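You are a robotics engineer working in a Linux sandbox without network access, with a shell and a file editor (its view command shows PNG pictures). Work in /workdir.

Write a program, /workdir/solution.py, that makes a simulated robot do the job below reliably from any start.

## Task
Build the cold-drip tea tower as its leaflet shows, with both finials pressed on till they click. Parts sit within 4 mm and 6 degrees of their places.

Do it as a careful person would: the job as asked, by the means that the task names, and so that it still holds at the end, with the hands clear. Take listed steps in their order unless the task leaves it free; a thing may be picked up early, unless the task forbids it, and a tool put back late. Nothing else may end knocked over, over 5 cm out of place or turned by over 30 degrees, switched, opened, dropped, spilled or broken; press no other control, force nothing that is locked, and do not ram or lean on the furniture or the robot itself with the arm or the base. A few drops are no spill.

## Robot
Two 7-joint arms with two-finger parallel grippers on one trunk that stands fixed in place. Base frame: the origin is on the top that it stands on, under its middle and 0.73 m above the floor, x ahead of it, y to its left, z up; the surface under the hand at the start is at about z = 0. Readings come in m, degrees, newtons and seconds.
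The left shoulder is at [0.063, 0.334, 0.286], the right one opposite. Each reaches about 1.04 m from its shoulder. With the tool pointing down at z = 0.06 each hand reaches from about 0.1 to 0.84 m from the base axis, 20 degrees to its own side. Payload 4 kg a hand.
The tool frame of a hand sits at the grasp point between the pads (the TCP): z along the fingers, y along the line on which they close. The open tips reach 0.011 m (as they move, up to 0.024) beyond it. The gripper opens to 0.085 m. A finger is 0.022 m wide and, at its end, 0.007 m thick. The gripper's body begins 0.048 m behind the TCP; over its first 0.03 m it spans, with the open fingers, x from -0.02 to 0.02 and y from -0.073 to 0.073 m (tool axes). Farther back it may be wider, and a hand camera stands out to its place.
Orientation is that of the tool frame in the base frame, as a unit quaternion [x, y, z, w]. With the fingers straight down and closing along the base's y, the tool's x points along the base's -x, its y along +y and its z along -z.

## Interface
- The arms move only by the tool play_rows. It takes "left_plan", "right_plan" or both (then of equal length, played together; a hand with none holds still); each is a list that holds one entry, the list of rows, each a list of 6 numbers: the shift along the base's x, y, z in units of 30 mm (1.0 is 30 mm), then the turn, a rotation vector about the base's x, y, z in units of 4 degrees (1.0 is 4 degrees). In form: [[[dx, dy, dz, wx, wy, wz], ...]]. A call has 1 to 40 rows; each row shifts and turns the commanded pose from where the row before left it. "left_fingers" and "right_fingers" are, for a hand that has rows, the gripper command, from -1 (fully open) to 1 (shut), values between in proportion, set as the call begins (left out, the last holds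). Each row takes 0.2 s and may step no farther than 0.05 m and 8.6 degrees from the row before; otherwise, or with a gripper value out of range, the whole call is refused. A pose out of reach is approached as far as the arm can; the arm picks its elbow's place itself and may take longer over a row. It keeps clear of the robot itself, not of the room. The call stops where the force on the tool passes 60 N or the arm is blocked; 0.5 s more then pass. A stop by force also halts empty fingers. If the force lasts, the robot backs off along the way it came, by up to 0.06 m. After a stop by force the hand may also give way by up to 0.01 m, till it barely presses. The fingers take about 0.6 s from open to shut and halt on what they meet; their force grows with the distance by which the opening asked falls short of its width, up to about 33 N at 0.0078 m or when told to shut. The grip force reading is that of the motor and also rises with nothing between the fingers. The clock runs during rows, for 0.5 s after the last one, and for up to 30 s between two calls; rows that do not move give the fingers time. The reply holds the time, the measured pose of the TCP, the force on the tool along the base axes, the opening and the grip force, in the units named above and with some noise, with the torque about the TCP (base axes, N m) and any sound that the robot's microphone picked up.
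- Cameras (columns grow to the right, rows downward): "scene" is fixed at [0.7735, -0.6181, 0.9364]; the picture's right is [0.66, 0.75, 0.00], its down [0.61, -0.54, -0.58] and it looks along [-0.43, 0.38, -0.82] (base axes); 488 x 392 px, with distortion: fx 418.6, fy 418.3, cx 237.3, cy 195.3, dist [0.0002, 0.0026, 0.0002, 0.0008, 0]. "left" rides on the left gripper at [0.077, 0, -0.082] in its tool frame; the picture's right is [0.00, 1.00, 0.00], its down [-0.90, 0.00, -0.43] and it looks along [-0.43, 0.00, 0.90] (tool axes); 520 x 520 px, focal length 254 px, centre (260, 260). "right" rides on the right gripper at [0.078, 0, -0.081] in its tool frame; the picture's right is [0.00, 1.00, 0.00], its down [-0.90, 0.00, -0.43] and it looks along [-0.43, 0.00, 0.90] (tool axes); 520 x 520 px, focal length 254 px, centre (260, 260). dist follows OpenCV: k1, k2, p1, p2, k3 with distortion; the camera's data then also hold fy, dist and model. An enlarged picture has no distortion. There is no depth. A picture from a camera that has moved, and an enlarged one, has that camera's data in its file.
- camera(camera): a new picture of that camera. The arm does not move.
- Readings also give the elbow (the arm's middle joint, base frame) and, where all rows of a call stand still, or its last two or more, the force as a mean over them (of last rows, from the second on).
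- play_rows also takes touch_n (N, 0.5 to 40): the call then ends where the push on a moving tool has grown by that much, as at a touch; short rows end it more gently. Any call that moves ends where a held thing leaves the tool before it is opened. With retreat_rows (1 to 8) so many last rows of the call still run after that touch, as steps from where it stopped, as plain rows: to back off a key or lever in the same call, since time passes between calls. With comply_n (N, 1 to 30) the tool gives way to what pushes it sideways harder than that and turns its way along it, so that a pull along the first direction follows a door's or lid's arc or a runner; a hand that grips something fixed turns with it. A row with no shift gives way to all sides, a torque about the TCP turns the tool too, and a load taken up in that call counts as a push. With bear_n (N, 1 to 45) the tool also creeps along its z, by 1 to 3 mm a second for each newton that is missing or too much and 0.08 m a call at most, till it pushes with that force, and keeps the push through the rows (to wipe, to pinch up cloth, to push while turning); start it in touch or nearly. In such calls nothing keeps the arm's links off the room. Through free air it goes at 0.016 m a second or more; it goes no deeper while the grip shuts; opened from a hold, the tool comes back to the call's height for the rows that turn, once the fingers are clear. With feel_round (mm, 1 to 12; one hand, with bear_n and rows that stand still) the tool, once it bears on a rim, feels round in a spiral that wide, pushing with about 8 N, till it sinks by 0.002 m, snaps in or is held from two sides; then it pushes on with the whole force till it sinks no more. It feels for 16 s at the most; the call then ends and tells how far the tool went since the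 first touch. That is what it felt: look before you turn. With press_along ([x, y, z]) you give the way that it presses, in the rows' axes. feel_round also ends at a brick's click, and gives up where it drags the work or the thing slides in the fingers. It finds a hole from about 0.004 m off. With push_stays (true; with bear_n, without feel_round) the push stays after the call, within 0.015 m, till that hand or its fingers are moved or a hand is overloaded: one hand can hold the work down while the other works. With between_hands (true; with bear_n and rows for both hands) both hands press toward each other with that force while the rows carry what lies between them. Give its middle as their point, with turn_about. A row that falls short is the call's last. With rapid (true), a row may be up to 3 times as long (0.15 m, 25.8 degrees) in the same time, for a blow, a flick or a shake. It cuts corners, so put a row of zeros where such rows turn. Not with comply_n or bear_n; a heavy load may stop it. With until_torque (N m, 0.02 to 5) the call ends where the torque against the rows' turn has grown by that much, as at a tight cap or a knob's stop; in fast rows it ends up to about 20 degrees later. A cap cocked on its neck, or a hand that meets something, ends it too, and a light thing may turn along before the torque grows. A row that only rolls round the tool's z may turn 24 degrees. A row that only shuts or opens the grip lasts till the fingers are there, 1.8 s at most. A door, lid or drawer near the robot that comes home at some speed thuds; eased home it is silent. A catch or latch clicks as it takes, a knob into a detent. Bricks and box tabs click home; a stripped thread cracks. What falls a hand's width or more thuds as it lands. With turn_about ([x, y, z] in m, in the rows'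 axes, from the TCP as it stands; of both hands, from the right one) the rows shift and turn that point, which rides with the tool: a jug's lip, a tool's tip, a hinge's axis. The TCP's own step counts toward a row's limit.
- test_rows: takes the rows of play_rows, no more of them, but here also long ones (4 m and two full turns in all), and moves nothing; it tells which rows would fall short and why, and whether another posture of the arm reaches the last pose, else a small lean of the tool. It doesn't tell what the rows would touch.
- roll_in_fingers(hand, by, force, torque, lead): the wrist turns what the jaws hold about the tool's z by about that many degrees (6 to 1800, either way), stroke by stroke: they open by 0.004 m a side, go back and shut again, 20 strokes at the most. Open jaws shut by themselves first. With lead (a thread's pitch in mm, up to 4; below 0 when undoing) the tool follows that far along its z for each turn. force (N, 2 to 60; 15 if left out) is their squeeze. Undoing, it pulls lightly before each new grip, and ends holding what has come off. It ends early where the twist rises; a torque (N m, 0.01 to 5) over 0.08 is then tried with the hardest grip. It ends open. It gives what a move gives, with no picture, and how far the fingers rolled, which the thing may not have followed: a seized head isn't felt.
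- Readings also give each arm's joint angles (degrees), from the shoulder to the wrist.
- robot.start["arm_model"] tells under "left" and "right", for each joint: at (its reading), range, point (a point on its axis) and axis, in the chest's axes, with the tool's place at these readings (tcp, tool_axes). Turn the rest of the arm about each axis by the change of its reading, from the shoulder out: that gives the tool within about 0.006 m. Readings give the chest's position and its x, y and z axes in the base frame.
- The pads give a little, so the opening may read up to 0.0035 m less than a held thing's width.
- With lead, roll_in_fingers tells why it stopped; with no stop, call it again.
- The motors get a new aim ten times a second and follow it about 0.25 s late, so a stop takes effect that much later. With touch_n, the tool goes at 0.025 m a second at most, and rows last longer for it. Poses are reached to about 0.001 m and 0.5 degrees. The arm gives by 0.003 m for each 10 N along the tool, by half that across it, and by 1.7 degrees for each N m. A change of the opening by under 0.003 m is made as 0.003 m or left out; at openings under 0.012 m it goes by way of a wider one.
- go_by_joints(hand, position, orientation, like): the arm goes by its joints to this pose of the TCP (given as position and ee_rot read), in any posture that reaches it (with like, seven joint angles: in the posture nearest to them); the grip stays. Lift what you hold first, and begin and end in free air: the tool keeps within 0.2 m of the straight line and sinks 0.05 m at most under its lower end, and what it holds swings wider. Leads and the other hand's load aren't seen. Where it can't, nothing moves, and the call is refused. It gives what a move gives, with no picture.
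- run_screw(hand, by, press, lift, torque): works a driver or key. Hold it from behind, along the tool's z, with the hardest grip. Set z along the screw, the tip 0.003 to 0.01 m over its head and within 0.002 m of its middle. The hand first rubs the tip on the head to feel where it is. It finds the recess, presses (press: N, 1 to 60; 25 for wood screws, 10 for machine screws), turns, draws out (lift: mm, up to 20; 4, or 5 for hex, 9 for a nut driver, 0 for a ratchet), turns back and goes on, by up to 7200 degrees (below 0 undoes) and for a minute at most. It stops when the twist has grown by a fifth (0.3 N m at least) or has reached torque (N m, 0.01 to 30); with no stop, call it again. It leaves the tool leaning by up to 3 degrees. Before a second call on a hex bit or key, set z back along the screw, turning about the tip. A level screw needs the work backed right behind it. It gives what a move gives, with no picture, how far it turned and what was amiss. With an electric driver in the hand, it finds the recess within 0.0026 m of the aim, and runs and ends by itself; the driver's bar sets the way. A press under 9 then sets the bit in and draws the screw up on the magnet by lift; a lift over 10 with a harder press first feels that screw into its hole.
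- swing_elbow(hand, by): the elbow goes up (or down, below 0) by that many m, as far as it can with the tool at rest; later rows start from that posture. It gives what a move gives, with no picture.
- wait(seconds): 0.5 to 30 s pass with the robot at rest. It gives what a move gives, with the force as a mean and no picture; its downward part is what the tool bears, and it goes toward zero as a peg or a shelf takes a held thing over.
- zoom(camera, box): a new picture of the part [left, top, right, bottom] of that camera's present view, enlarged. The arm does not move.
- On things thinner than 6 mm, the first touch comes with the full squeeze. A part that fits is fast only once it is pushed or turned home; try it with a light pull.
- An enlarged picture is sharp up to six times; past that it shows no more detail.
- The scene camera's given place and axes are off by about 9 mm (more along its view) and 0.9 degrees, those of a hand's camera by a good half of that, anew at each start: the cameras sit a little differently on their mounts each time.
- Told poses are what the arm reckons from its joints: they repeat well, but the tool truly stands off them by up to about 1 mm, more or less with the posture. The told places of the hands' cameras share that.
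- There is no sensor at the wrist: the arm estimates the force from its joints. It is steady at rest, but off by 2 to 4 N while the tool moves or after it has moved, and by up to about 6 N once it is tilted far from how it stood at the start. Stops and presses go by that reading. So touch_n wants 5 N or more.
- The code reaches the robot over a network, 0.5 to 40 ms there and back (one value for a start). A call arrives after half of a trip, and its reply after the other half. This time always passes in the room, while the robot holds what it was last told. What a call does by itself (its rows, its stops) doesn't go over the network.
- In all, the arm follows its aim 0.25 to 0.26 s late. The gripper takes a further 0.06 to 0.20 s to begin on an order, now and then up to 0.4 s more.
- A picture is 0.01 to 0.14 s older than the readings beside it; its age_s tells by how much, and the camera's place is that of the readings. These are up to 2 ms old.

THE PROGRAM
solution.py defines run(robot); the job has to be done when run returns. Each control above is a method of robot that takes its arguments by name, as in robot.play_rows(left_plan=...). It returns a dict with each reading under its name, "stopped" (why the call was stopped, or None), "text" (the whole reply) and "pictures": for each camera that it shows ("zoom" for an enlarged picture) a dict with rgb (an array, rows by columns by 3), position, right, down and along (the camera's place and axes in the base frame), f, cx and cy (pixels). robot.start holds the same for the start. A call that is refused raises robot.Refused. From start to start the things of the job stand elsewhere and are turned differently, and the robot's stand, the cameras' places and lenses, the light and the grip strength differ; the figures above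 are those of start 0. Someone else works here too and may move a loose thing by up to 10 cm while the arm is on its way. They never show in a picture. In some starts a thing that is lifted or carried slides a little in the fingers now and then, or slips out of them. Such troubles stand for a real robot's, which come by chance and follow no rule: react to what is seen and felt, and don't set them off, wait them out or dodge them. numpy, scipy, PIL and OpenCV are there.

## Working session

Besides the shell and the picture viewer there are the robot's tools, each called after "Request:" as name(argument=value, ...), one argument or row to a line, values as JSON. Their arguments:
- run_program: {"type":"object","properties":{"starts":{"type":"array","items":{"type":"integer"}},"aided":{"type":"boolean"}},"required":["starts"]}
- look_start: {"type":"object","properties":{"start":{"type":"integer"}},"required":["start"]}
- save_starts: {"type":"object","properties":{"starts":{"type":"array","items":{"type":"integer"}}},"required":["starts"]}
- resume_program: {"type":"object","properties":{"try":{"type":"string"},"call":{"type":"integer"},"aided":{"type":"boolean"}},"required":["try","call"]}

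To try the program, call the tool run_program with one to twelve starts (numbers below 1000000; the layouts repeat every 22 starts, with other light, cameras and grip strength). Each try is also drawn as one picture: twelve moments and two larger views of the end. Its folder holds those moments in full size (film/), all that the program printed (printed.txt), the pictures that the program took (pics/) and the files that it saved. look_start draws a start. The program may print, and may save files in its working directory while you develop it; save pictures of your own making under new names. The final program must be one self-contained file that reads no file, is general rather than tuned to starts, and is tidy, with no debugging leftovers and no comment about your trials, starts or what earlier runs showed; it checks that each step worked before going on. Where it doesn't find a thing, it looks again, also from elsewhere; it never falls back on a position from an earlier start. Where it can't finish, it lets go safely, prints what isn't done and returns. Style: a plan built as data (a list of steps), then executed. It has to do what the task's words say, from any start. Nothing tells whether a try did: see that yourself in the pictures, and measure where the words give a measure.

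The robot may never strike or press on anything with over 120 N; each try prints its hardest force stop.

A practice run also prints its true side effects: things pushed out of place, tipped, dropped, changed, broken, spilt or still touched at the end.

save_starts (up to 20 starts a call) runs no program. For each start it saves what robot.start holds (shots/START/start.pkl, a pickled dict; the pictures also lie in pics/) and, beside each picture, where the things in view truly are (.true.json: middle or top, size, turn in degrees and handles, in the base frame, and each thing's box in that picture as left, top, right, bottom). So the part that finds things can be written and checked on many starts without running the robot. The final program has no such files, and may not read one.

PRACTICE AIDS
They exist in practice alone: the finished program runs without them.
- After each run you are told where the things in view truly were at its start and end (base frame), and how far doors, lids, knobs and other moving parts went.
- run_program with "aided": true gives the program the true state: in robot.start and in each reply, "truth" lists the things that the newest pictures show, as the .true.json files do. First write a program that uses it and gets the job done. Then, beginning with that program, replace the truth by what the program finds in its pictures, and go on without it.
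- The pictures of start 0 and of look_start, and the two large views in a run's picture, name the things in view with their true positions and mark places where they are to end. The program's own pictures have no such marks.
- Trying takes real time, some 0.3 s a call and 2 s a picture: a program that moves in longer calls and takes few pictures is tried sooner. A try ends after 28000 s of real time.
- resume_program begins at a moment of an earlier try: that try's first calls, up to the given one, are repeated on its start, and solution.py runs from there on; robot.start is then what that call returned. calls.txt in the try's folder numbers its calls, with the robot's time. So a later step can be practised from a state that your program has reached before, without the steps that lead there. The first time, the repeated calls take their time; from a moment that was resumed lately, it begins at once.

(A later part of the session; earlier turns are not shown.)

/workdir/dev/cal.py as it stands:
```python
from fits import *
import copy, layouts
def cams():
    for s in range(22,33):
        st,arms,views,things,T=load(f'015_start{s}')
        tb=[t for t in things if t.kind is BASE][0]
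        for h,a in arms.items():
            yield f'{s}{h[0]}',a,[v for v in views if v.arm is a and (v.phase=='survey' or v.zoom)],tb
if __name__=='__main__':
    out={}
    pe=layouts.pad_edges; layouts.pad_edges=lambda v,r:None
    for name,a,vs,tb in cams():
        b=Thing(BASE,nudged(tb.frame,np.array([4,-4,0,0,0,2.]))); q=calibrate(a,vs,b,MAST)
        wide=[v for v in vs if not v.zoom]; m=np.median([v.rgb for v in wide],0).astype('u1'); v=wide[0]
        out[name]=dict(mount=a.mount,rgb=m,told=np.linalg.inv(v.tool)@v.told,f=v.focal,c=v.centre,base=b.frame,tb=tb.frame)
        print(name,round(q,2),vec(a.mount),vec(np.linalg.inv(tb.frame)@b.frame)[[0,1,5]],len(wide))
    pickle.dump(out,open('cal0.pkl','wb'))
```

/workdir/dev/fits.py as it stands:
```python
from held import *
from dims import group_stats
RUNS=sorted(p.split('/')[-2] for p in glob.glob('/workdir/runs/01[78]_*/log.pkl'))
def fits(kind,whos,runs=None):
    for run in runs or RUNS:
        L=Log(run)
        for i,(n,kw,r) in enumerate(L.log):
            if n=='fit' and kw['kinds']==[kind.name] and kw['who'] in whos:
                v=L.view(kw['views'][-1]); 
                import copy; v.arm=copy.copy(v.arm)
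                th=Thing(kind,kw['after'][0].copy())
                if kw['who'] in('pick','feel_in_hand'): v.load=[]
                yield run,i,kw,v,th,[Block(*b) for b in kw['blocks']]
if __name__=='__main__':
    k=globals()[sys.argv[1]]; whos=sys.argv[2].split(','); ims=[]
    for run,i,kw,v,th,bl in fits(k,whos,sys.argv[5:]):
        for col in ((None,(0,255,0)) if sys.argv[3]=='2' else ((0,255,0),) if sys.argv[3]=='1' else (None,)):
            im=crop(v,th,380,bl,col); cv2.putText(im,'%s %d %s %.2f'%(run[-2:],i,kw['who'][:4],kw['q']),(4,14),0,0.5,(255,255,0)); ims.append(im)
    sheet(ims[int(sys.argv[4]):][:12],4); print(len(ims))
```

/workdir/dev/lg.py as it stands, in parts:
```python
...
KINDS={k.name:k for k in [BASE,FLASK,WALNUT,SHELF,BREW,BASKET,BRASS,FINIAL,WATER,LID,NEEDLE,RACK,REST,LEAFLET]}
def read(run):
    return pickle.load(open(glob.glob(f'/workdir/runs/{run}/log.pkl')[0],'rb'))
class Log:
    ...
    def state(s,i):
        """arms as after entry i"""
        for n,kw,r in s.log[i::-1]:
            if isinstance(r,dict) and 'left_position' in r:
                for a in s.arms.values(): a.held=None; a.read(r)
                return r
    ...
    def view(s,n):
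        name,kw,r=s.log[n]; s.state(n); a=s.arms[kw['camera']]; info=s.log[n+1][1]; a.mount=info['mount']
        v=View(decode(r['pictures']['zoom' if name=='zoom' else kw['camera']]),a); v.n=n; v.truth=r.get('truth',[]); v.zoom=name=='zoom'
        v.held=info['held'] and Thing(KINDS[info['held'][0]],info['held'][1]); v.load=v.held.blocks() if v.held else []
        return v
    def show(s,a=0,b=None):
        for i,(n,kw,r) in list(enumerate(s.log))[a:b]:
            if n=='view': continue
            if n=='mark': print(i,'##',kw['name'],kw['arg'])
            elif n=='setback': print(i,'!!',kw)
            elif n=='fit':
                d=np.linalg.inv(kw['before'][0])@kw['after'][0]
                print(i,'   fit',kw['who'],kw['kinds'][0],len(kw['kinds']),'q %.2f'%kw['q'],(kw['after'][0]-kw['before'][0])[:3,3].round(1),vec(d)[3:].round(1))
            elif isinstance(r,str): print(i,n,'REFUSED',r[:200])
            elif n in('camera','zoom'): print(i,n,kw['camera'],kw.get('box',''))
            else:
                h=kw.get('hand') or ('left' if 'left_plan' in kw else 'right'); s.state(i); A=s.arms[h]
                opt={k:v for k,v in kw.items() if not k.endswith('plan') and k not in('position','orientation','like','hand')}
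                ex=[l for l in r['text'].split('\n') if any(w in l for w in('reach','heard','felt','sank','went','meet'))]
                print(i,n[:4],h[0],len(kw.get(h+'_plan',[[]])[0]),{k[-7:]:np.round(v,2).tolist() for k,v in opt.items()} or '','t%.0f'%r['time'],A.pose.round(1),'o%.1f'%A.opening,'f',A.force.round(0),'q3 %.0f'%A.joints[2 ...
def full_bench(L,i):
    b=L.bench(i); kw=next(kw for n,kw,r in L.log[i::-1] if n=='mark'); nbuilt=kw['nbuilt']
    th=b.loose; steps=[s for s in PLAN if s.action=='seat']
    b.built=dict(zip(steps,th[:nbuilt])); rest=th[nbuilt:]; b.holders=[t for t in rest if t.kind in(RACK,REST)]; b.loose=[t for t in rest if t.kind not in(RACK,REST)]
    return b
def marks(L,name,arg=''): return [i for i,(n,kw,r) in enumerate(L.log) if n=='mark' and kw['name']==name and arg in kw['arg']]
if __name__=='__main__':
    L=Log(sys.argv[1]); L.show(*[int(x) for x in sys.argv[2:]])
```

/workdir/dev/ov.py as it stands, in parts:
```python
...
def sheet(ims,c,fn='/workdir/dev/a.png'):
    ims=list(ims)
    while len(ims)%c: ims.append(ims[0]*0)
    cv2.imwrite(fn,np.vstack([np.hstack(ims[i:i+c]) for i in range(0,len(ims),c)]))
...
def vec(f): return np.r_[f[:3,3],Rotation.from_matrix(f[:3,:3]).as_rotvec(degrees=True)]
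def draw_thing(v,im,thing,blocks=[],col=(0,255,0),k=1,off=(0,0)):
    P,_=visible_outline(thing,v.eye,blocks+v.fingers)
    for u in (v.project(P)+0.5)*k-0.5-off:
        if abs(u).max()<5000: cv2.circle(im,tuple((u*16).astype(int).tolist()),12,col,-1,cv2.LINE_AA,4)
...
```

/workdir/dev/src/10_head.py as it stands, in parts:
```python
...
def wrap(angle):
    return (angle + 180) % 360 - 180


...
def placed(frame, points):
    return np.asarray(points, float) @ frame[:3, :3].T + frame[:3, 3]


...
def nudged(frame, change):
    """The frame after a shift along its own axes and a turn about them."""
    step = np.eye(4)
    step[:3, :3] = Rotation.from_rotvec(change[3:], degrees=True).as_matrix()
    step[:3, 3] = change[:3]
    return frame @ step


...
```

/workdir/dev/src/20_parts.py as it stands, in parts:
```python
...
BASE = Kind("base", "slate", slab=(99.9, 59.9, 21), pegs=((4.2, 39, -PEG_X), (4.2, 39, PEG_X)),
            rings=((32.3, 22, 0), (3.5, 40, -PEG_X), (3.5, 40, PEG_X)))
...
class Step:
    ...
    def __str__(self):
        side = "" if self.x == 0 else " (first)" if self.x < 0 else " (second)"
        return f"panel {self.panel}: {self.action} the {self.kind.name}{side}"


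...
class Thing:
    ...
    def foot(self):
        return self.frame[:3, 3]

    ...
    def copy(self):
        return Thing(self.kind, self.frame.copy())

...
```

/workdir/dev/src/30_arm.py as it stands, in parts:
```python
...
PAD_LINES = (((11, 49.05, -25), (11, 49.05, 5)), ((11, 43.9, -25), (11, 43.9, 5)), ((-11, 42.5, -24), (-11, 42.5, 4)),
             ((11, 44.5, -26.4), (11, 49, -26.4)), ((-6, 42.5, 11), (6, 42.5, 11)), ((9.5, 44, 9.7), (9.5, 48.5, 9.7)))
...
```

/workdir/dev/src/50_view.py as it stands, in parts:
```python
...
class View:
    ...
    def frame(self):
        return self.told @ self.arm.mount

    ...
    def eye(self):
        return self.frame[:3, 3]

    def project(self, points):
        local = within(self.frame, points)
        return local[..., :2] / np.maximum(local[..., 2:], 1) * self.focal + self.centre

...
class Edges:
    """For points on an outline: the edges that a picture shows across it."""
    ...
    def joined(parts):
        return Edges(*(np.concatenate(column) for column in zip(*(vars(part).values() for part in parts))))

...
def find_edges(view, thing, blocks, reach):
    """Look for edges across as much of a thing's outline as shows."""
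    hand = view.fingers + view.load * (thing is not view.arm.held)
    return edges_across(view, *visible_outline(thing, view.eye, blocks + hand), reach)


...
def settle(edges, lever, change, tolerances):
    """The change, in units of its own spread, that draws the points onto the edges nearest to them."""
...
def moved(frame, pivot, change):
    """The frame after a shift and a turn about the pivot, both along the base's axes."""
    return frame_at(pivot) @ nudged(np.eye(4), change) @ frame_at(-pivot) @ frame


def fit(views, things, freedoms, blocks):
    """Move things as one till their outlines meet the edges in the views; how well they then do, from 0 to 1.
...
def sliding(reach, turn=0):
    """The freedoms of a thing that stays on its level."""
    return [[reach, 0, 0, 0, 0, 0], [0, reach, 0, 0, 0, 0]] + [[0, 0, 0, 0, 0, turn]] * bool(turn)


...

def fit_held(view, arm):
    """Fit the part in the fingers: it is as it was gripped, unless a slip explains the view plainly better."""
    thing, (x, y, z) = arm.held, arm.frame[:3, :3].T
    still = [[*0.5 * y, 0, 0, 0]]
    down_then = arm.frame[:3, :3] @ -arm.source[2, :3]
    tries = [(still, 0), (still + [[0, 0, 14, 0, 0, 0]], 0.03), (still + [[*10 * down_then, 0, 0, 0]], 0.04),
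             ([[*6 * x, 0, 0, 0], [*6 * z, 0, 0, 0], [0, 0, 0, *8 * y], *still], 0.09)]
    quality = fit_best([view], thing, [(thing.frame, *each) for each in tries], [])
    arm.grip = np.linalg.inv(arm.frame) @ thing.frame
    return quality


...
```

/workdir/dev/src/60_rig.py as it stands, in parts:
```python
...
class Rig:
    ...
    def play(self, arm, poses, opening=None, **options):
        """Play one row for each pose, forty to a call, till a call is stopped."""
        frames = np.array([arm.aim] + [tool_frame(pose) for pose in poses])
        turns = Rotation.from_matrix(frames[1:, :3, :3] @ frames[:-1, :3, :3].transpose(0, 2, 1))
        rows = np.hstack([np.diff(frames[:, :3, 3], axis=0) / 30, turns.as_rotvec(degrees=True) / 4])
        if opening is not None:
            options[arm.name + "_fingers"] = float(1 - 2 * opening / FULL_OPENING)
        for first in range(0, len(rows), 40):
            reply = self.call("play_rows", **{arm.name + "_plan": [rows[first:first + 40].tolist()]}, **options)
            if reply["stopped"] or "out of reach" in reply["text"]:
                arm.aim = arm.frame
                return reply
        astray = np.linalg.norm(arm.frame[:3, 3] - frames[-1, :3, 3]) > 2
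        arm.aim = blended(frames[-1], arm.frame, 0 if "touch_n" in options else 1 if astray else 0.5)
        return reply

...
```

```bash
cd /workdir/dev; cat > held.py <<'EOF'
from lg import *
def near(truth,th):
    c=[t for t in truth if t['name'] in NAMES and NAMES[t['name']].name==th.kind.name]
    if not c: return None
    return min(c,key=lambda t:np.linalg.norm(np.array(t['centre'])*1000-th.middle))
def f1(v): return '('+' '.join('%.1f'%x for x in v)+')'
def report(run,only=None):
    L=Log(run); line=''; truth=[]; lines=[]
    for i,(n,kw,r) in enumerate(L.log):
        if isinstance(r,dict) and r.get('truth'): truth=r['truth']
        if n=='mark' and kw['name'] in('seat','press'):
            lines.append(line); line='%d %s:'%(i,kw['arg'][9:].replace('seat the ','').replace(' column','').replace('(first)','1').replace('(second)','2')[:18]); first=True
        if n=='mark' and kw['name']=='line_up': first=True
        if n=='mark' and kw['name']=='lower' and first and kw['held']:
            first=False
            h,k,f=kw['held'][0]; base=Thing(BASE,kw['things'][0][1]); t=near(truth,base)
            if t: d=base.foot-np.array(t['centre'])*1000; line+=' | %s base%s %.1f°'%(h[0],f1([d[0],d[1],base.foot[2]]),wrap(2*(base.heading-t['yaw']))/2)
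            # held error at the last fit_held
            j=max((j for j in range(i) if L.log[j][0]=='fit' and L.log[j][1]['who']=='fit_held'),default=None)
            if j and i-j<12:
                js=[x for x in range(j-3,j+1) if L.log[x][0]=='fit']; qs=[L.log[x][1]['q'] for x in js]; w=int(np.argmax(np.subtract(qs,[0,.03,.04,.09][:len(qs)])))
                th=Thing(KINDS[k],L.log[js[w]][1]['after'][0]); th0=Thing(KINDS[k],L.log[js[w]][1]['before'][0]); t=near(truth,th)
                if t: c=np.array(t['centre'])*1000; line+=' h%d q%.2f err%s slip%.0f tl%.0f'%(w,qs[w],f1(th.middle-c),np.linalg.norm(th0.middle-c),t['tilt'])
        if n=='fit' and kw['who']=='inspect': line+=' insp q%.2f %.1f'%(kw['q'],np.linalg.norm((kw['after'][0]-kw['before'][0])[:3,3]))
        if n=='play_rows' and 'touch_n' in kw: 
            h='left' if 'left_plan' in kw else 'right'
            if r['stopped']: line+=' S%d@%.0f'%(kw['touch_n'],r[h+'_position'][2]*1000)
        if isinstance(r,dict) and 'heard' in r.get('text',''): line+=' '+[l for l in r['text'].split('\n') if 'heard' in l][0][7:]
        if n=='setback': line+=' !!'+kw['text'][-30:]
    lines.append(line)
    for l in lines:
        if l and (only is None or only(l)): print(l)
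if __name__=='__main__':
    odd=lambda l: '!!' in l or l.count('|')>1 or l.count('insp')>1 or 'S14' in l or 'thud' in l or any(h in l for h in(' h1',' h2',' h3'))
    args=[a for a in sys.argv[1:] if a!='-a']
    for a in args:
      for run in sorted(glob.glob('/workdir/runs/'+a+'/log.pkl')):
        run=run.split('/')[-2]; print('=====',run); report(run,None if '-a' in sys.argv else odd)
EOF
python held.py -a 020_start33 020_start30; python held.py '019*' 020_start23 020_start31 020_start32 020_start34 020_start35 | grep -v "cannot be reached"
```

```text
===== 020_start33
100 flask: | l base(-1.3 -1.0 -3.8) 0.1° h3 q0.71 err(-9.6 -3.6 9.2) slip13 tl1 S8@69 insp q0.69 1.1
154 walnut 1: | r base(-0.1 -0.2 0.4) -0.0° h0 q0.77 err(-1.6 -0.8 15.0) slip15 tl0 S8@111 insp q0.89 0.3
213 walnut 2: | r base(-0.4 -0.7 0.1) -0.0° h1 q0.86 err(-1.3 0.3 15.9) slip15 tl0 S8@112 insp q0.89 0.3
263 shelf: | r base(-0.4 -0.8 0.6) -0.0° h1 q0.74 err(-0.9 0.6 17.3) slip16 tl0 S8@132 insp q0.86 1.0
315 brew glass: | l base(2.2 0.3 -0.8) -0.2° h0 q0.47 err(1.2 -1.2 13.7) slip14 tl0 S8@166 insp q0.54 0.8
369 leaf basket: | r base(-0.1 -0.4 0.3) -0.0° h0 q0.76 err(-0.7 -0.1 15.0) slip15 tl0 S8@198 insp q0.79 1.3
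422 brass 1: | r base(-0.1 -0.5 -0.1) -0.1° h0 q0.83 err(-1.8 0.2 15.6) slip16 tl0 S8@207 insp q0.89 1.0
471 brass 2: | r base(-0.3 -0.9 0.4) -0.1° h1 q0.89 err(-1.3 1.5 16.3) slip16 tl0 S8@207 insp q0.89 0.2
520 shelf: | r base(-0.3 -0.7 0.2) -0.1° h1 q0.74 err(-1.5 0.0 15.3) slip15 tl0 S8@228 insp q0.83 1.0
568 finial 1: | l base(4.5 -2.5 2.1) 1.7° h3 q0.65 err(16.3 -7.6 20.5) slip21 tl6 S8@253 insp q0.50 5.5 insp q0.49 3.0
659 press the finial 1: insp q0.43 6.2 insp q0.52 3.3 insp q0.41 6.1 !!the finial is not where it was
698 finial 1: | r base(-7.6 4.4 2.7) 0.1° h1 q0.79 err(1.5 0.5 13.4) slip15 tl0 S8@262 thud insp q0.51 6.3 insp q0.35 4.6 insp q0.42 4.4 !!the finial is not where it was
790 finial 1: | l base(-3.0 -7.7 -1.0) 0.5° h1 q0.65 err(5.3 -1.9 11.0) slip14 tl3 S8@264 S14@264 | l base(-2.9 -8.9 -4.6) 0.1° h0 q0.61 err(1.8 -1.2 13.9) slip14 tl3 S8@264 S14@262 thud | l base(-3.3 -8.7 -6.2) 0.4° h0 q0.54 err(1.9 2.1 14.4) slip15 tl4 S8@260 thud insp q0.23 6.2 insp q0.33 5.9 insp q0.30 3.0 !!the finial is not where it was
962 finial 1: !!the finial is not where it was
988 finial 1: | l base(6.9 -0.0 -7.2) -2.5° h3 q0.58 err(1.4 10.4 18.6) slip17 tl8 S8@256 S14@249 | l base(4.7 0.7 -7.4) -1.3° h1 q0.64 err(4.4 8.0 8.5) slip14 tl26 S8@257 S14@257 | l base(2.1 -2.3 -7.4) -0.5° h3 q0.72 err(-11.9 13.2 9.2) slip17 tl18 S8@248 insp q0.42 3.5 insp q0.41 5.5 insp q0.34 4.3 !!the finial is not where it was
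1228 finial 1: !!the finial is not where it was
1263 finial 1: !! clear path for the right hand
1331 finial 1: | r base(-1.3 -0.9 -3.6) -0.0° h0 q0.64 err(0.1 -0.1 14.1) slip14 tl0 S8@248 insp q0.67 0.8
1361 press the finial 1: insp q0.68 2.7 S18@275 snap
1373 finial 2: !!the finial is not where it was
1431 finial 2: !! clear path for the right hand
1437 finial 2: !!o clear path for the left hand
1456 finial 2: !!the finial cannot be reached
1461 finial 2: !!the finial cannot be reached
1466 finial 2: !!the finial cannot be reached
1471 finial 2: !!the finial cannot be reached
1476 finial 2: !!the finial cannot be reached
1481 finial 2: !!the finial cannot be reached
1486 finial 2: !!the finial cannot be reached
===== 020_start30
129 flask: | l base(2.8 1.5 -0.2) 0.1° h3 q0.69 err(-1.3 4.3 7.6) slip11 tl1 S8@67 insp q0.58 2.1
184 walnut 1: | l base(0.6 0.3 -4.3) 0.1° h3 q0.89 err(3.8 7.5 4.1) slip9 tl2 S8@113 insp q0.83 1.7
241 walnut 2: | l base(1.4 -0.6 -3.2) 0.3° h3 q0.82 err(4.7 6.0 4.5) slip10 tl2 S8@112 insp q0.86 1.8
292 shelf: | r base(-0.3 -0.1 -0.2) -0.3° h1 q0.81 err(0.4 0.9 13.9) slip14 tl0 S8@132 insp q0.85 0.7
342 brew glass: | r base(0.5 -0.5 0.3) -0.1° h3 q0.79 err(-0.3 -1.6 13.8) slip15 tl0 insp q0.87 0.8
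394 leaf basket: | r base(-0.1 -0.5 -0.4) -0.1° h3 q0.83 err(-1.4 -2.1 11.4) slip12 tl1 insp q0.81 1.4
441 brass 1: | l base(0.2 -1.4 -3.9) 0.2° h3 q0.71 err(4.4 1.8 2.7) slip9 tl3 S8@224 S14@224 | l base(0.3 -0.6 -4.8) 0.1° h1 q0.86 err(0.5 4.0 7.8) slip9 tl2 S8@223 S14@223 | l base(0.3 -1.0 -4.9) 0.1° h0 q0.79 err(0.6 6.1 8.8) slip11 tl3 S8@223 S14@223 | l base(0.3 -1.0 -5.3) 0.1° h0 q0.83 err(2.0 1.0 8.2) slip9 tl2 S8@208 insp q0.84 2.5
608 brass 2: | l base(1.4 -2.4 -3.1) 0.4° h3 q0.90 err(4.4 8.5 4.1) slip10 tl2 S8@222 S14@222 | l base(1.2 -2.6 -3.7) 0.3° h0 q0.81 err(0.5 1.8 8.9) slip9 tl3 S8@207 insp q0.91 1.5
699 shelf: | r base(-0.2 -2.3 -1.5) -0.4° h0 q0.71 err(-1.3 0.1 14.6) slip15 tl0 S8@228 insp q0.84 0.2
755 finial 1: | r base(0.5 -1.9 0.1) -0.5° h1 q0.85 err(-0.4 3.3 15.0) slip16 tl1 insp q0.74 0.7
821 press the finial 1: insp q0.74 0.6 S18@275 snap
833 finial 2: | r base(0.5 -3.8 -0.4) 1.1° h2 q0.85 err(-0.4 0.2 14.9) slip15 tl1 S8@243 insp q0.76 4.1 insp q0.70 0.7
911 press the finial 2: insp q0.78 0.7 S18@275 snap
923 water glass: | l base(-0.2 -3.2 -4.5) -0.6° h3 q0.75 err(-1.9 3.7 7.2) slip12 tl0 S8@283 insp q0.81 1.0
972 lid: !! clear path for the right hand
979 lid: | r base(-0.8 -2.8 -0.7) -0.1° h0 q0.72 err(-0.1 -1.0 13.4) slip13 tl0 S8@320 insp q0.76 0.8
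1026 drip needle: | l base(0.7 -5.1 -3.1) -0.7° h1 q0.65 err(0.5 -0.8 14.2) slip15 tl1 S8@338 insp q0.80 1.5
===== 019_start22
105 flask: | l base(-1.1 0.7 0.6) 0.1° h1 q0.69 err(-1.8 2.2 16.7) slip16 tl0 S8@70 insp q0.73 0.8
154 walnut 1: | r base(1.0 1.5 -0.3) -0.2° h1 q0.88 err(-0.4 1.9 15.4) slip15 tl0 S8@113 insp q0.84 0.7
255 shelf: | r base(1.5 1.2 0.1) -0.5° h1 q0.77 err(0.8 2.4 13.0) slip14 tl0 S8@136 insp q0.73 0.2
306 brew glass: | l base(-0.5 1.2 1.0) -0.0° h3 q0.72 err(-3.6 1.4 12.1) slip12 tl1 S8@166 insp q0.76 1.4
354 leaf basket: | r base(0.6 1.1 -1.8) -0.2° h3 q0.84 err(-1.4 -1.0 10.7) slip13 tl1 S8@198 insp q0.84 1.4
402 brass 1: | r base(0.2 2.1 -0.2) -0.2° h1 q0.87 err(-0.1 0.5 17.7) slip17 tl0 S8@207 insp q0.82 1.0
501 shelf: | r base(1.3 2.3 -0.4) -0.6° h1 q0.82 err(-0.7 0.4 14.5) slip15 tl0 S8@228 insp q0.85 0.1
621 finial 2: | l base(-0.9 0.9 0.5) -0.2° h2 q0.78 err(-4.7 -1.7 16.0) slip16 tl2 S8@245 insp q0.76 3.6 insp q0.73 0.3
701 water glass: | l base(-0.6 1.9 2.3) 0.0° h1 q0.67 err(-1.1 1.2 14.3) slip15 tl1 insp q0.74 1.4
748 lid: | l base(-0.1 1.5 1.5) 0.1° h3 q0.77 err(0.2 0.5 14.1) slip14 tl1 insp q0.62 0.8
795 drip needle: | l base(-0.9 1.8 -0.3) -0.8° h1 q0.77 err(-1.6 0.8 11.6) slip14 tl1 insp q0.83 1.3
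===== 019_start24
99 flask: | r base(-0.2 1.0 0.4) -0.2° h1 q0.68 err(-1.0 0.2 15.0) slip15 tl0 S8@71 insp q0.66 1.4
202 walnut 2: | l base(0.4 -1.7 -1.8) -0.8° h1 q0.85 err(1.1 -1.6 15.5) slip16 tl0 S8@112 insp q0.91 0.1
253 shelf: | l base(-0.3 -0.4 -1.6) -0.4° h3 q0.77 err(0.4 -2.2 13.6) slip15 tl1 S8@134 insp q0.74 0.7
305 brew glass: | l base(0.2 -0.4 0.3) -0.4° h3 q0.77 err(1.8 0.5 11.1) slip13 tl1 S8@166 insp q0.70 0.6
356 leaf basket: | r base(-1.9 1.2 -1.3) -0.2° h3 q0.81 err(-2.4 -2.9 9.9) slip13 tl1 insp q0.77 1.0
460 brass 2: | l base(0.1 -1.3 -0.0) -0.6° h3 q0.86 err(-0.9 -1.0 14.4) slip16 tl1 S8@208 insp q0.91 0.2
511 shelf: | l base(-0.2 -0.4 -1.4) -0.3° h3 q0.79 err(-0.6 -1.2 14.0) slip15 tl0 S8@228 insp q0.80 0.8
559 finial 1: | r base(-1.6 -1.0 0.3) -0.5° h1 q0.82 err(-0.1 1.4 14.0) slip14 tl2 S8@246 insp q0.71 0.6
698 water glass: | l base(0.8 0.6 -0.9) -0.5° h3 q0.76 err(1.1 -0.0 13.1) slip15 tl1 S8@283 insp q0.81 1.0
745 lid: | r base(-1.0 0.9 -1.1) -0.1° h3 q0.79 err(0.2 -0.2 13.6) slip14 tl3 S8@316 insp q0.74 0.6
794 drip needle: | l base(0.6 -0.7 -0.7) -0.4° h1 q0.67 err(1.4 0.3 17.2) slip16 tl1 S8@338 insp q0.84 1.6
===== 020_start23
99 flask: | l base(1.0 0.7 -0.0) 0.3° h3 q0.68 err(2.9 0.4 15.9) slip15 tl0 S8@67 insp q0.71 0.3
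200 walnut 2: | l base(1.8 0.9 -0.3) 0.3° h3 q0.88 err(-3.6 0.8 12.7) slip14 tl1 S8@112 insp q0.92 0.7
254 shelf: | l base(2.1 -0.2 -0.1) 0.6° h3 q0.73 err(0.2 2.3 13.8) slip15 tl0 S8@132 insp q0.84 0.5
310 brew glass: | r base(0.5 -1.2 -0.7) -0.3° h1 q0.66 err(0.2 -1.2 13.7) slip15 tl0 S8@166 insp q0.84 0.6
359 leaf basket: | l base(1.7 0.0 -0.3) 0.3° h3 q0.83 err(-1.1 3.1 10.4) slip13 tl1 insp q0.65 2.0
508 shelf: | l base(0.9 0.0 -0.7) 0.4° h3 q0.71 err(-0.7 1.5 13.5) slip14 tl1 S8@227 insp q0.85 0.9
556 finial 1: | r base(0.3 -1.6 -0.0) -0.3° h3 q0.84 err(0.1 -0.7 15.6) slip14 tl3 S8@244 insp q0.77 0.6
===== 020_start31
102 flask: !!the flask is not where it was
127 flask: | l base(-0.1 2.4 -0.5) 0.7° h3 q0.70 err(-1.9 3.8 14.3) slip15 tl0 S8@67 insp q0.73 0.8
177 walnut 1: | r base(0.6 -0.4 -0.8) -0.2° h3 q0.83 err(-4.4 -4.5 10.9) slip13 tl2 S8@115 insp q0.86 0.3
231 walnut 2: | r base(0.4 -0.7 -0.8) -0.1° h1 q0.81 err(0.2 -0.5 16.5) slip16 tl0 S8@112 insp q0.91 0.3
280 shelf: | r base(0.6 -0.4 -0.3) -0.3° h3 q0.79 err(-1.5 -1.9 13.5) slip15 tl0 S8@135 insp q0.82 0.5
328 brew glass: | r base(0.9 -0.3 -0.5) -0.2° h3 q0.73 err(-0.5 -1.6 12.7) slip14 tl1 S8@167 insp q0.85 0.7
378 leaf basket: | l base(0.3 1.8 -0.7) 0.7° h3 q0.79 err(-2.2 4.0 10.9) slip13 tl1 insp q0.71 1.0
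426 brass 1: | r base(1.1 -0.3 -0.9) -0.2° h3 q0.89 err(-2.3 -3.4 13.4) slip14 tl1 S8@210 insp q0.87 0.6
528 shelf: | r base(0.5 -0.2 -0.5) -0.2° h3 q0.79 err(-0.1 -1.4 14.1) slip15 tl0 S8@231 insp q0.80 0.3
576 finial 1: | l base(1.0 1.3 -0.5) 0.0° h3 q0.76 err(11.1 -2.7 20.4) slip19 tl8 S8@260 thud insp q0.57 2.3
655 press the finial 1: insp q0.28 6.9 insp q0.39 5.7 insp q0.43 6.8 !!the finial is not where it was
694 finial 1: | l base(-2.0 4.3 -1.2) 0.3° h0 q0.55 err(-0.9 2.0 15.1) slip15 tl0 S8@258 S14@256 | l base(-1.8 4.3 -1.2) 0.3° h0 q0.64 err(0.2 2.7 18.4) slip19 tl5 S8@256 S14@248 insp q0.74 1.9
===== 020_start32
98 flask: | r base(0.6 -0.6 -0.5) 0.1° h1 q0.67 err(1.2 -1.6 15.8) slip15 tl0 S8@67 insp q0.74 0.4
147 walnut 1: | r base(0.8 -0.6 -0.5) 0.0° h1 q0.81 err(1.7 -0.1 17.1) slip16 tl0 S8@113 insp q0.93 0.6
248 shelf: | r base(0.5 -0.7 -0.9) 0.1° h3 q0.80 err(-0.1 -2.0 12.0) slip15 tl0 S8@135 insp q0.89 0.6
298 brew glass: | l base(-1.2 1.1 -2.0) 0.4° h1 q0.67 err(-0.3 1.2 10.3) slip12 tl0 S8@165 insp q0.80 0.7
353 leaf basket: | r base(0.3 -0.9 -0.9) -0.0° h1 q0.78 err(1.2 -0.9 11.0) slip13 tl0 S8@197 insp q0.78 0.9
500 shelf: | r base(0.7 -0.9 -1.0) 0.0° h3 q0.80 err(-0.9 -2.7 13.0) slip14 tl0 S8@230 insp q0.83 0.3
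628 finial 2: | l base(-1.4 1.6 -0.8) -0.1° h2 q0.69 err(-5.1 4.2 19.0) slip19 tl1 S8@251 insp q0.72 0.2
695 water glass: | l base(-1.4 1.4 -4.6) 0.4° h1 q0.64 err(-1.7 1.6 8.1) slip12 tl0 S8@283 insp q0.67 0.4
742 lid: | r base(-0.2 -1.0 -1.0) 0.1° h1 q0.79 err(2.2 -0.2 11.8) slip14 tl0 S8@316 insp q0.82 0.4
790 drip needle: | r base(0.4 -1.0 -1.4) -0.0° h1 q0.69 err(2.7 -2.3 8.3) slip14 tl0 S8@343 insp q0.82 0.6
===== 020_start34
248 shelf: | r base(0.6 -0.1 -0.2) 0.3° h3 q0.77 err(-1.3 2.6 14.1) slip15 tl0 S8@136 insp q0.79 0.5
298 brew glass: | r base(0.3 -0.3 -0.7) 0.3° h1 q0.70 err(-0.7 -0.1 14.1) slip15 tl0 S8@166 insp q0.85 0.9
348 leaf basket: | r base(0.5 -0.3 -1.0) 0.3° h3 q0.82 err(-0.8 -0.4 10.1) slip12 tl1 insp q0.79 0.8
444 brass 2: | r base(0.8 -0.4 -1.0) 0.3° h1 q0.87 err(2.4 -0.4 14.2) slip16 tl0 S8@208 insp q0.91 0.5
493 shelf: | r base(0.7 -0.2 -0.8) 0.3° h3 q0.77 err(-1.5 0.9 12.3) slip13 tl1 S8@230 insp q0.83 0.7
544 finial 1: | l base(-4.1 -3.3 0.6) 4.3° h1 q0.46 err(-2.7 -4.4 11.5) slip15 tl0 insp q0.75 4.8 insp q0.75 1.9
623 finial 2: | r base(0.7 -0.1 -0.1) 0.3° h0 q0.67 err(0.1 0.2 14.2) slip14 tl4 S8@245 insp q0.78 3.3 insp q0.62 1.5
699 water glass: | r base(0.2 0.1 -1.2) 0.3° h1 q0.66 err(1.5 -0.3 14.7) slip15 tl0 S8@286 insp q0.79 0.7
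747 lid: | l base(-0.6 1.9 -1.6) 0.3° h3 q0.81 err(0.1 3.8 13.5) slip15 tl3 S8@316 insp q0.81 0.2
795 drip needle: | r base(0.7 -0.4 -0.4) 0.2° h1 q0.69 err(2.0 -1.2 14.1) slip15 tl0 S8@337 insp q0.79 0.6
===== 020_start35
151 walnut 1: | l base(1.6 0.6 -2.4) -0.1° h1 q0.63 err(2.1 -1.8 14.2) slip15 tl1 S8@112 insp q0.83 1.3
205 walnut 2: | l base(0.4 0.1 -3.6) -0.1° h1 q0.65 err(2.1 0.6 13.0) slip14 tl1 S8@113 insp q0.82 0.8
305 brew glass: | r base(1.0 0.4 -0.1) -0.2° h1 q0.68 err(-0.6 -1.0 13.7) slip14 tl0 S8@168 insp q0.78 1.0
352 leaf basket: | r base(1.0 0.4 -0.7) -0.2° h3 q0.79 err(-2.2 -3.0 10.5) slip12 tl1 S8@198 insp q0.77 1.1
507 shelf: | r base(1.4 0.4 -0.7) -0.2° h3 q0.79 err(1.0 -0.3 14.0) slip15 tl0 insp q0.81 0.4
557 finial 1: | r base(1.5 0.4 -0.0) -0.5° h1 q0.84 err(0.7 0.3 15.1) slip16 tl0 S8@247 insp q0.83 0.6
```

```bash
cd /workdir/dev; cat cal4.py; cat > cal5.py <<'EOF'
from lg import *
def calib_views(L,hand):
    for i,(n,kw,r) in enumerate(L.log):
        if n=='fit' and kw['who']=='calibrate':
            vs=[L.view(k) for k in kw['views']]
            if vs[0].arm.name==hand: first=(i,kw,vs); break
    return first
if __name__=='__main__':
  for run in sorted(glob.glob('/workdir/runs/0[12][90]_*/log.pkl')):
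    run=run.split('/')[-2]; L=Log(run); m=L.log[marks(L,'seat')[0]][1]['mounts']
    qs=[(round(kw['q'],2),len(kw['views'])) for n,kw,r in L.log if n=='fit' and kw['who']=='calibrate']
    print(run,{h:vec(x).round(1) for h,x in m.items()},qs)
EOF
python cal5.py
```

```text
from cal import *
C=pickle.load(open('cal0.pkl','rb')); S=[]; E=[]
for name,a,vs,tb in cams():
    b=Thing(BASE,nudged(tb.frame,np.array([4,-4,0,0,0,2.]))); q=calibrate(a,vs,b,MAST)
    e=Edges.joined([x for x in (pad_edges(v,2) for v in vs) if x]); qp=e.match(np.zeros(len(e.points)),0.3).max(1).mean()/20
    per=[]
    for v in vs:
        if v.zoom:
            c=Thing(BASE,b.frame.copy()); fit([v],[c],sliding(2,1),[]); per.append(np.linalg.norm(c.foot-b.foot)); S.append((c,find_edges(v,c,[],2)))
    E.append(np.r_[(tb.foot-b.foot)[:2],np.mean(np.square(per))**.5])
    print(name,round(q,2),'pads %.2f'%qp,vec(a.mount),vec(np.linalg.inv(tb.frame)@b.frame)[[0,1,5]],np.round(per,1))
print(np.mean(E,0),np.std(E,0)); group_stats(S)
019_start22 {'left': array([ 4.5, -4.5,  0.1, -0.3,  0.4, -0. ]), 'right': array([-0.3,  7.9,  2.6,  0.1,  0.3, -0.2])} [(np.float64(0.65), 10), (np.float64(0.76), 10), (np.float64(0.58), 10), (np.float64(0.85), 10)]
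019_start24 {'left': array([-1. , -5.8, -2.3, -0.1,  0.8,  0.3]), 'right': array([ 3.2,  1.7, -2. , -0.6,  0. ,  0.1])} [(np.float64(0.48), 10), (np.float64(0.81), 10), (np.float64(0.36), 10), (np.float64(0.74), 10)]
020_start23 {'left': array([-0.3,  4.9, -9.3,  0.2,  0. , -0.7]), 'right': array([ 0. , -2.3, 14.7,  0.1, -0.3,  0. ])} [(np.float64(0.68), 10), (np.float64(0.85), 10), (np.float64(0.47), 10), (np.float64(0.83), 10)]
020_start30 {'left': array([ 3.3, -0.4, -1.5,  0.8, -0.4, -0.1]), 'right': array([ 0.2,  1.4, -9.9, -0.1, -0.1, -0.8])} [(np.float64(0.41), 10), (np.float64(0.84), 10), (np.float64(0.32), 10), (np.float64(0.51), 10)]
020_start31 {'left': array([ 7.5,  1.6,  5.5,  0.1,  0.7, -0.8]), 'right': array([ 0.7,  0. , -0.4, -0.1,  0.5, -0.2])} [(np.float64(0.6), 10), (np.float64(0.8), 10), (np.float64(0.64), 10), (np.float64(0.81), 10)]
020_start32 {'left': array([-3.5,  5. , -1.2, -0.8,  0.8,  0.3]), 'right': array([-2. ,  2.4,  6.1, -0.1,  0.6, -0.1])} [(np.float64(0.55), 10), (np.float64(0.8), 10), (np.float64(0.39), 10), (np.float64(0.7), 10)]
020_start33 {'left': array([ 2.6,  4.9, -5.7,  1.6,  0.1, -0.1]), 'right': array([-2. ,  3.8,  2.1,  0.5,  0.3, -0.2])} [(np.float64(0.44), 10), (np.float64(0.84), 10), (np.float64(0.36), 10), (np.float64(0.47), 10)]
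020_start34 {'left': array([-2. , -2.1, -7.2,  0.7,  0.6,  0.3]), 'right': array([-0.5,  7.3, -5.1,  0.3, -0.8, -0.2])} [(np.float64(0.39), 10), (np.float64(0.85), 10), (np.float64(0.32), 10), (np.float64(0.75), 10)]
020_start35 {'left': array([-0.2,  2.7, -4.8,  1.2,  0.4, -0.3]), 'right': array([ 2.7, -2.1, -2. ,  0.5,  0.1, -0.1])} [(np.float64(0.51), 10), (np.float64(0.83), 10), (np.float64(0.34), 10), (np.float64(0.6), 10)]
```

```bash
cd /workdir/dev; cat > t14.py <<'EOF'
from cal5 import *
ims=[]
for run in ['020_start33','020_start30']:
    L=Log(run); i,kw,vs=calib_views(L,'left'); b=full_bench(L,marks(L,'seat')[0]); base=b.base
    for v in vs[5:9]:
        im=np.clip(v.rgb[:,:,::-1]*1.2,0,255).astype('u1').copy(); draw_thing(v,im,base); ims.append(cv2.resize(im,(400,400),interpolation=cv2.INTER_AREA))
sheet(ims,4)
EOF
python t14.py
```

```text
(no output)
```

View /workdir/dev/a.png

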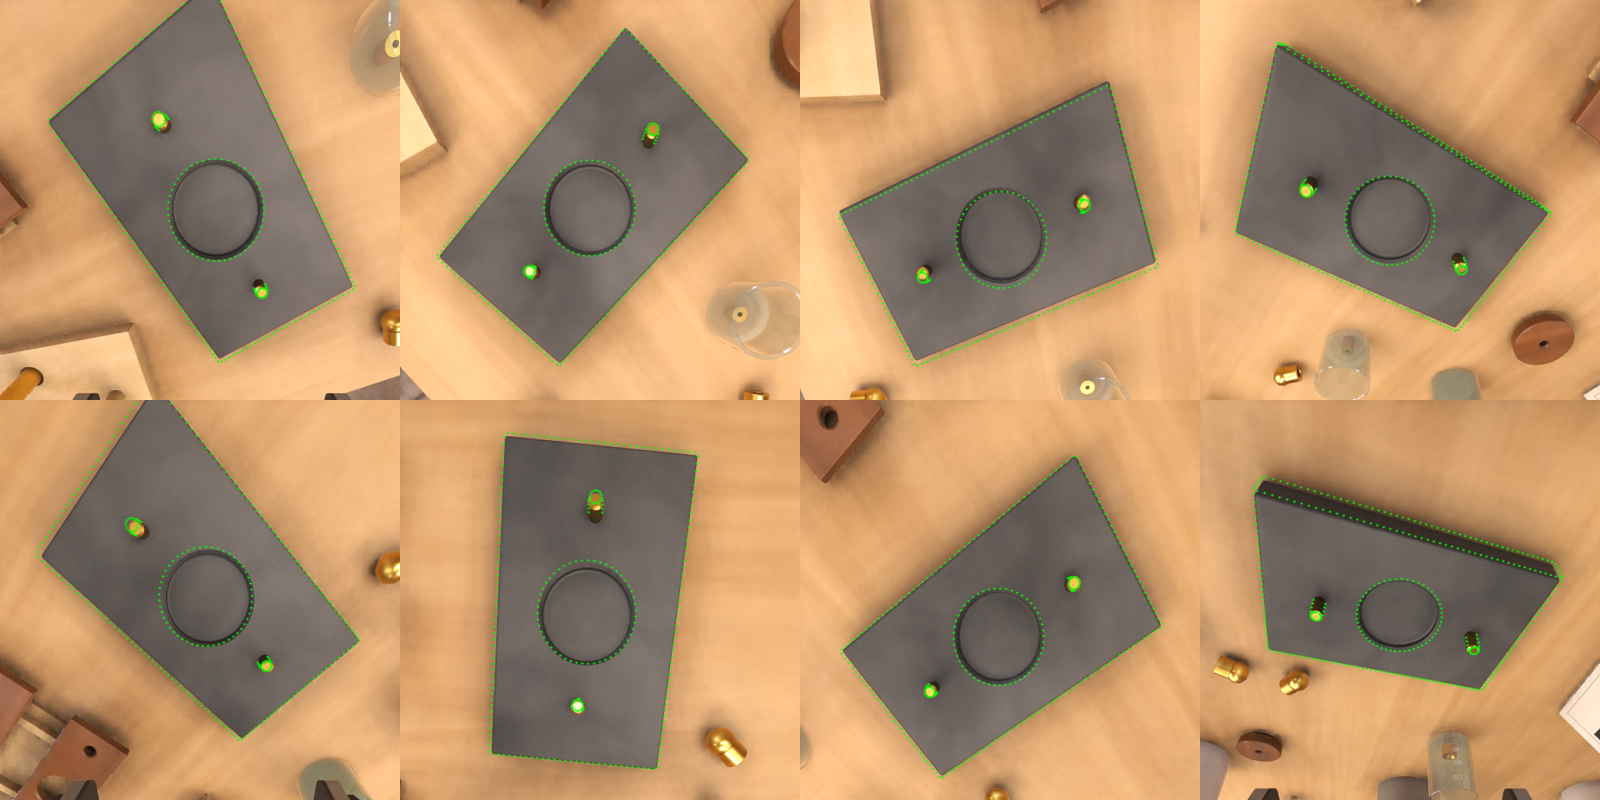

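```bash
cd /workdir/dev; cat > t14.py <<'EOF'
from cal5 import *
spread, freedoms = np.diag([16, 16, 20, 0.5, 0.5, 0.5]), np.array(sliding(15, 3))
def lever(view, edges, loose,thing):
    own = -edges.lever(view.eye) @ np.kron(np.eye(2), view.frame[:3, :3]) @ spread
    return np.hstack([own, edges.lever(thing.middle) @ freedoms.T * loose])
ims=[]
for run in ['020_start33','020_start30','020_start35','020_start32']:
    L=Log(run); i,kw,vs=calib_views(L,'left'); b=full_bench(L,marks(L,'seat')[0]); base=b.base; arm=vs[0].arm
    def padim():
        v=vs[2]; im=cv2.resize(np.clip(v.rgb[:,:,::-1]*2.2,0,255).astype('u1'),None,fx=3,fy=3,interpolation=cv2.INTER_CUBIC)
        for line in PAD_LINES:
            for side in(-1,1):
                u=(v.project(placed(v.tool,np.multiply(line,[1,side,1])))+.5)*3-.5
                cv2.line(im,*[tuple((x*16).astype(int).tolist()) for x in u],(0,255,0),1,cv2.LINE_AA,4)
        c=(v.project(placed(v.tool,[0,0,-8]))*3).astype(int); y=int(np.clip(c[1]-130,0,1560-260)); return np.hstack([im[y:y+260,330:700],im[y:y+260,860:1230]])
    a=padim(); print(run,vec(arm.mount))
    for reach in (9,6,4,3,2,2):
        f=[(v,find_edges(v,base,[],reach),1) for v in vs]; f=[x for x in f if x[1]]
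        ch=settle(Edges.joined(e for _,e,_ in f),np.vstack([lever(*x,base) for x in f]),np.zeros(9),np.geomspace(reach/2,reach/6,10))
        arm.mount=nudged(arm.mount,ch[:6]@spread); base.frame=moved(base.frame,base.middle,ch[6:]@freedoms)
    print('  base only',vec(arm.mount),fit(vs,[base],sliding(1),[]))
    ims+=[a,padim()]
sheet(ims,2)
EOF
python t14.py
```

```text
020_start33 [ 2.58  4.87 -5.71  1.63  0.07 -0.1 ]
  base only [  1.43  -0.37 -11.     0.     0.84  -1.3 ] 0.8294294138176734
020_start30 [ 3.28 -0.41 -1.49  0.82 -0.37 -0.12]
  base only [ 4.27 -4.09 -5.93 -0.25 -0.68 -0.14] 0.8075773890296393
020_start35 [-0.17  2.66 -4.82  1.16  0.41 -0.33]
  base only [-0.59 -1.05 -8.58  0.18  0.39  0.34] 0.8596609461916166
020_start32 [-3.55  5.01 -1.2  -0.77  0.83  0.27]
  base only [-1.11  5.43 -2.53 -0.8   0.42  0.02] 0.8514269299604186
```

View /workdir/dev/a.png

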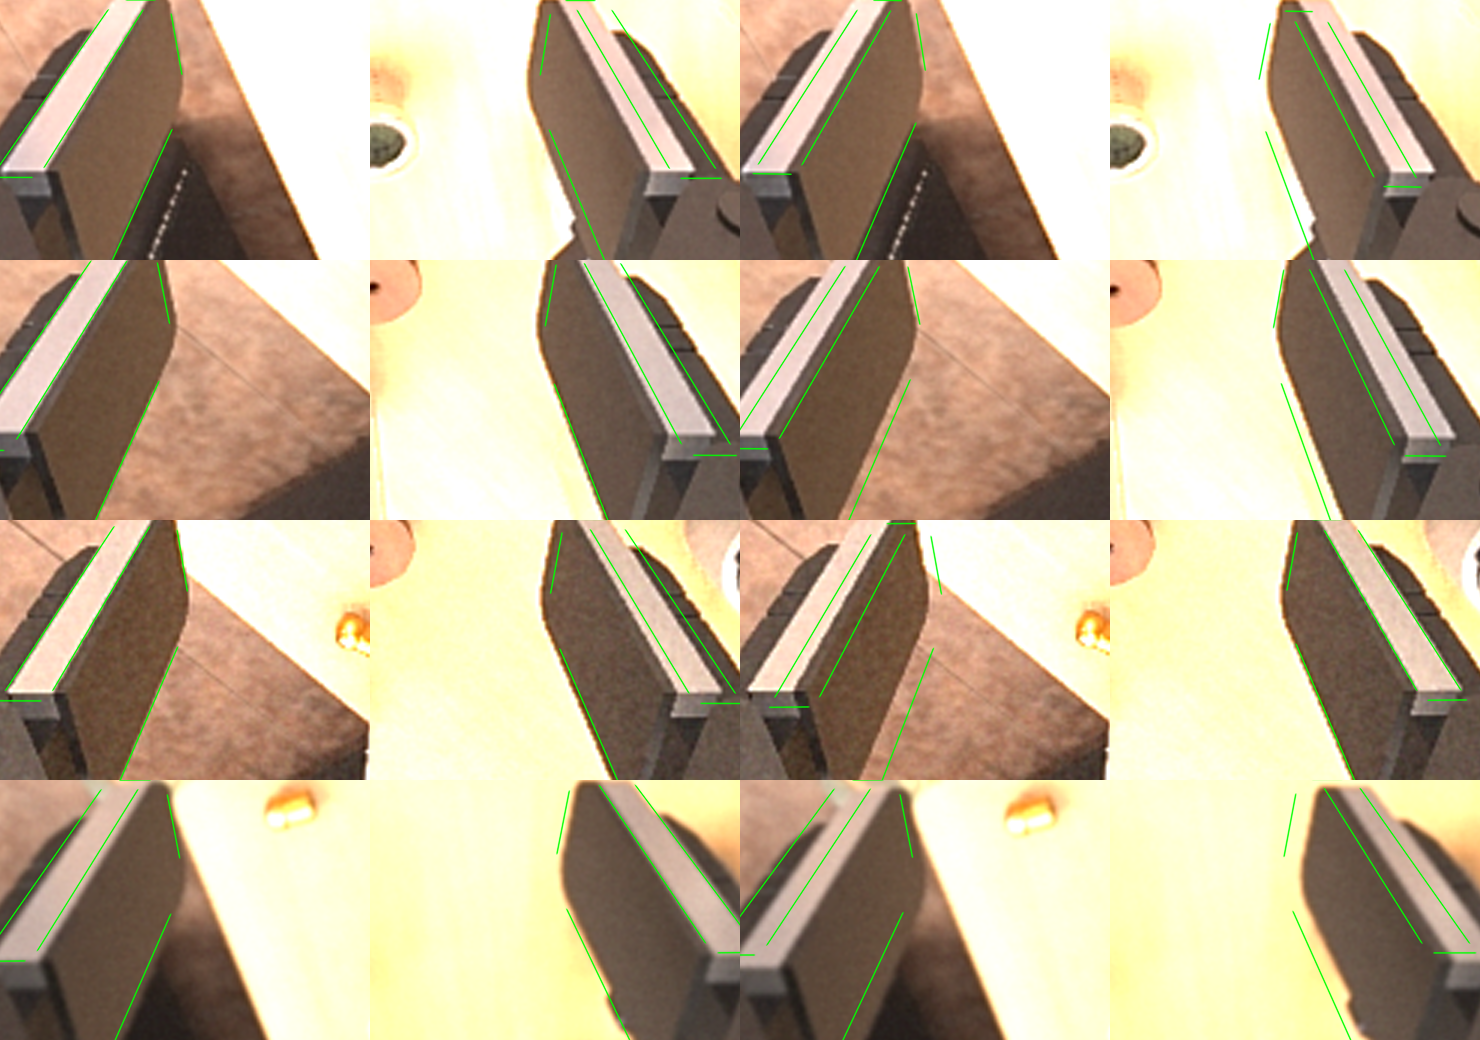

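```bash
cd /workdir/dev; cat cal.py | head -40; ls /workdir/runs
```

```text
from fits import *
import copy, layouts
def cams():
    for s in range(22,33):
        st,arms,views,things,T=load(f'015_start{s}')
        tb=[t for t in things if t.kind is BASE][0]
        for h,a in arms.items():
            yield f'{s}{h[0]}',a,[v for v in views if v.arm is a and (v.phase=='survey' or v.zoom)],tb
if __name__=='__main__':
    out={}
    pe=layouts.pad_edges; layouts.pad_edges=lambda v,r:None
    for name,a,vs,tb in cams():
        b=Thing(BASE,nudged(tb.frame,np.array([4,-4,0,0,0,2.]))); q=calibrate(a,vs,b,MAST)
        wide=[v for v in vs if not v.zoom]; m=np.median([v.rgb for v in wide],0).astype('u1'); v=wide[0]
        out[name]=dict(mount=a.mount,rgb=m,told=np.linalg.inv(v.tool)@v.told,f=v.focal,c=v.centre,base=b.frame,tb=tb.frame)
        print(name,round(q,2),vec(a.mount),vec(np.linalg.inv(tb.frame)@b.frame)[[0,1,5]],len(wide))
    pickle.dump(out,open('cal0.pkl','wb'))
002_start1
004_start1
005_start1
006_start1
007_start1
008_start1
009_start1
010_start1
011_start1
012_start0
012_start10
012_start4
013_start0
013_start1
014_start3
015_start22
015_start23
015_start24
015_start25
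015_start26
015_start27
015_start28
015_start29
015_start30
015_start31
015_start32
016_start23
016_start25
017_start23
017_start25
018_start22
018_start24
018_start25
018_start26
018_start27
018_start28
019_start22
019_start24
020_start23
020_start25
020_start26
020_start27
020_start28
020_start29
020_start30
020_start31
020_start32
020_start33
020_start34
020_start35
```

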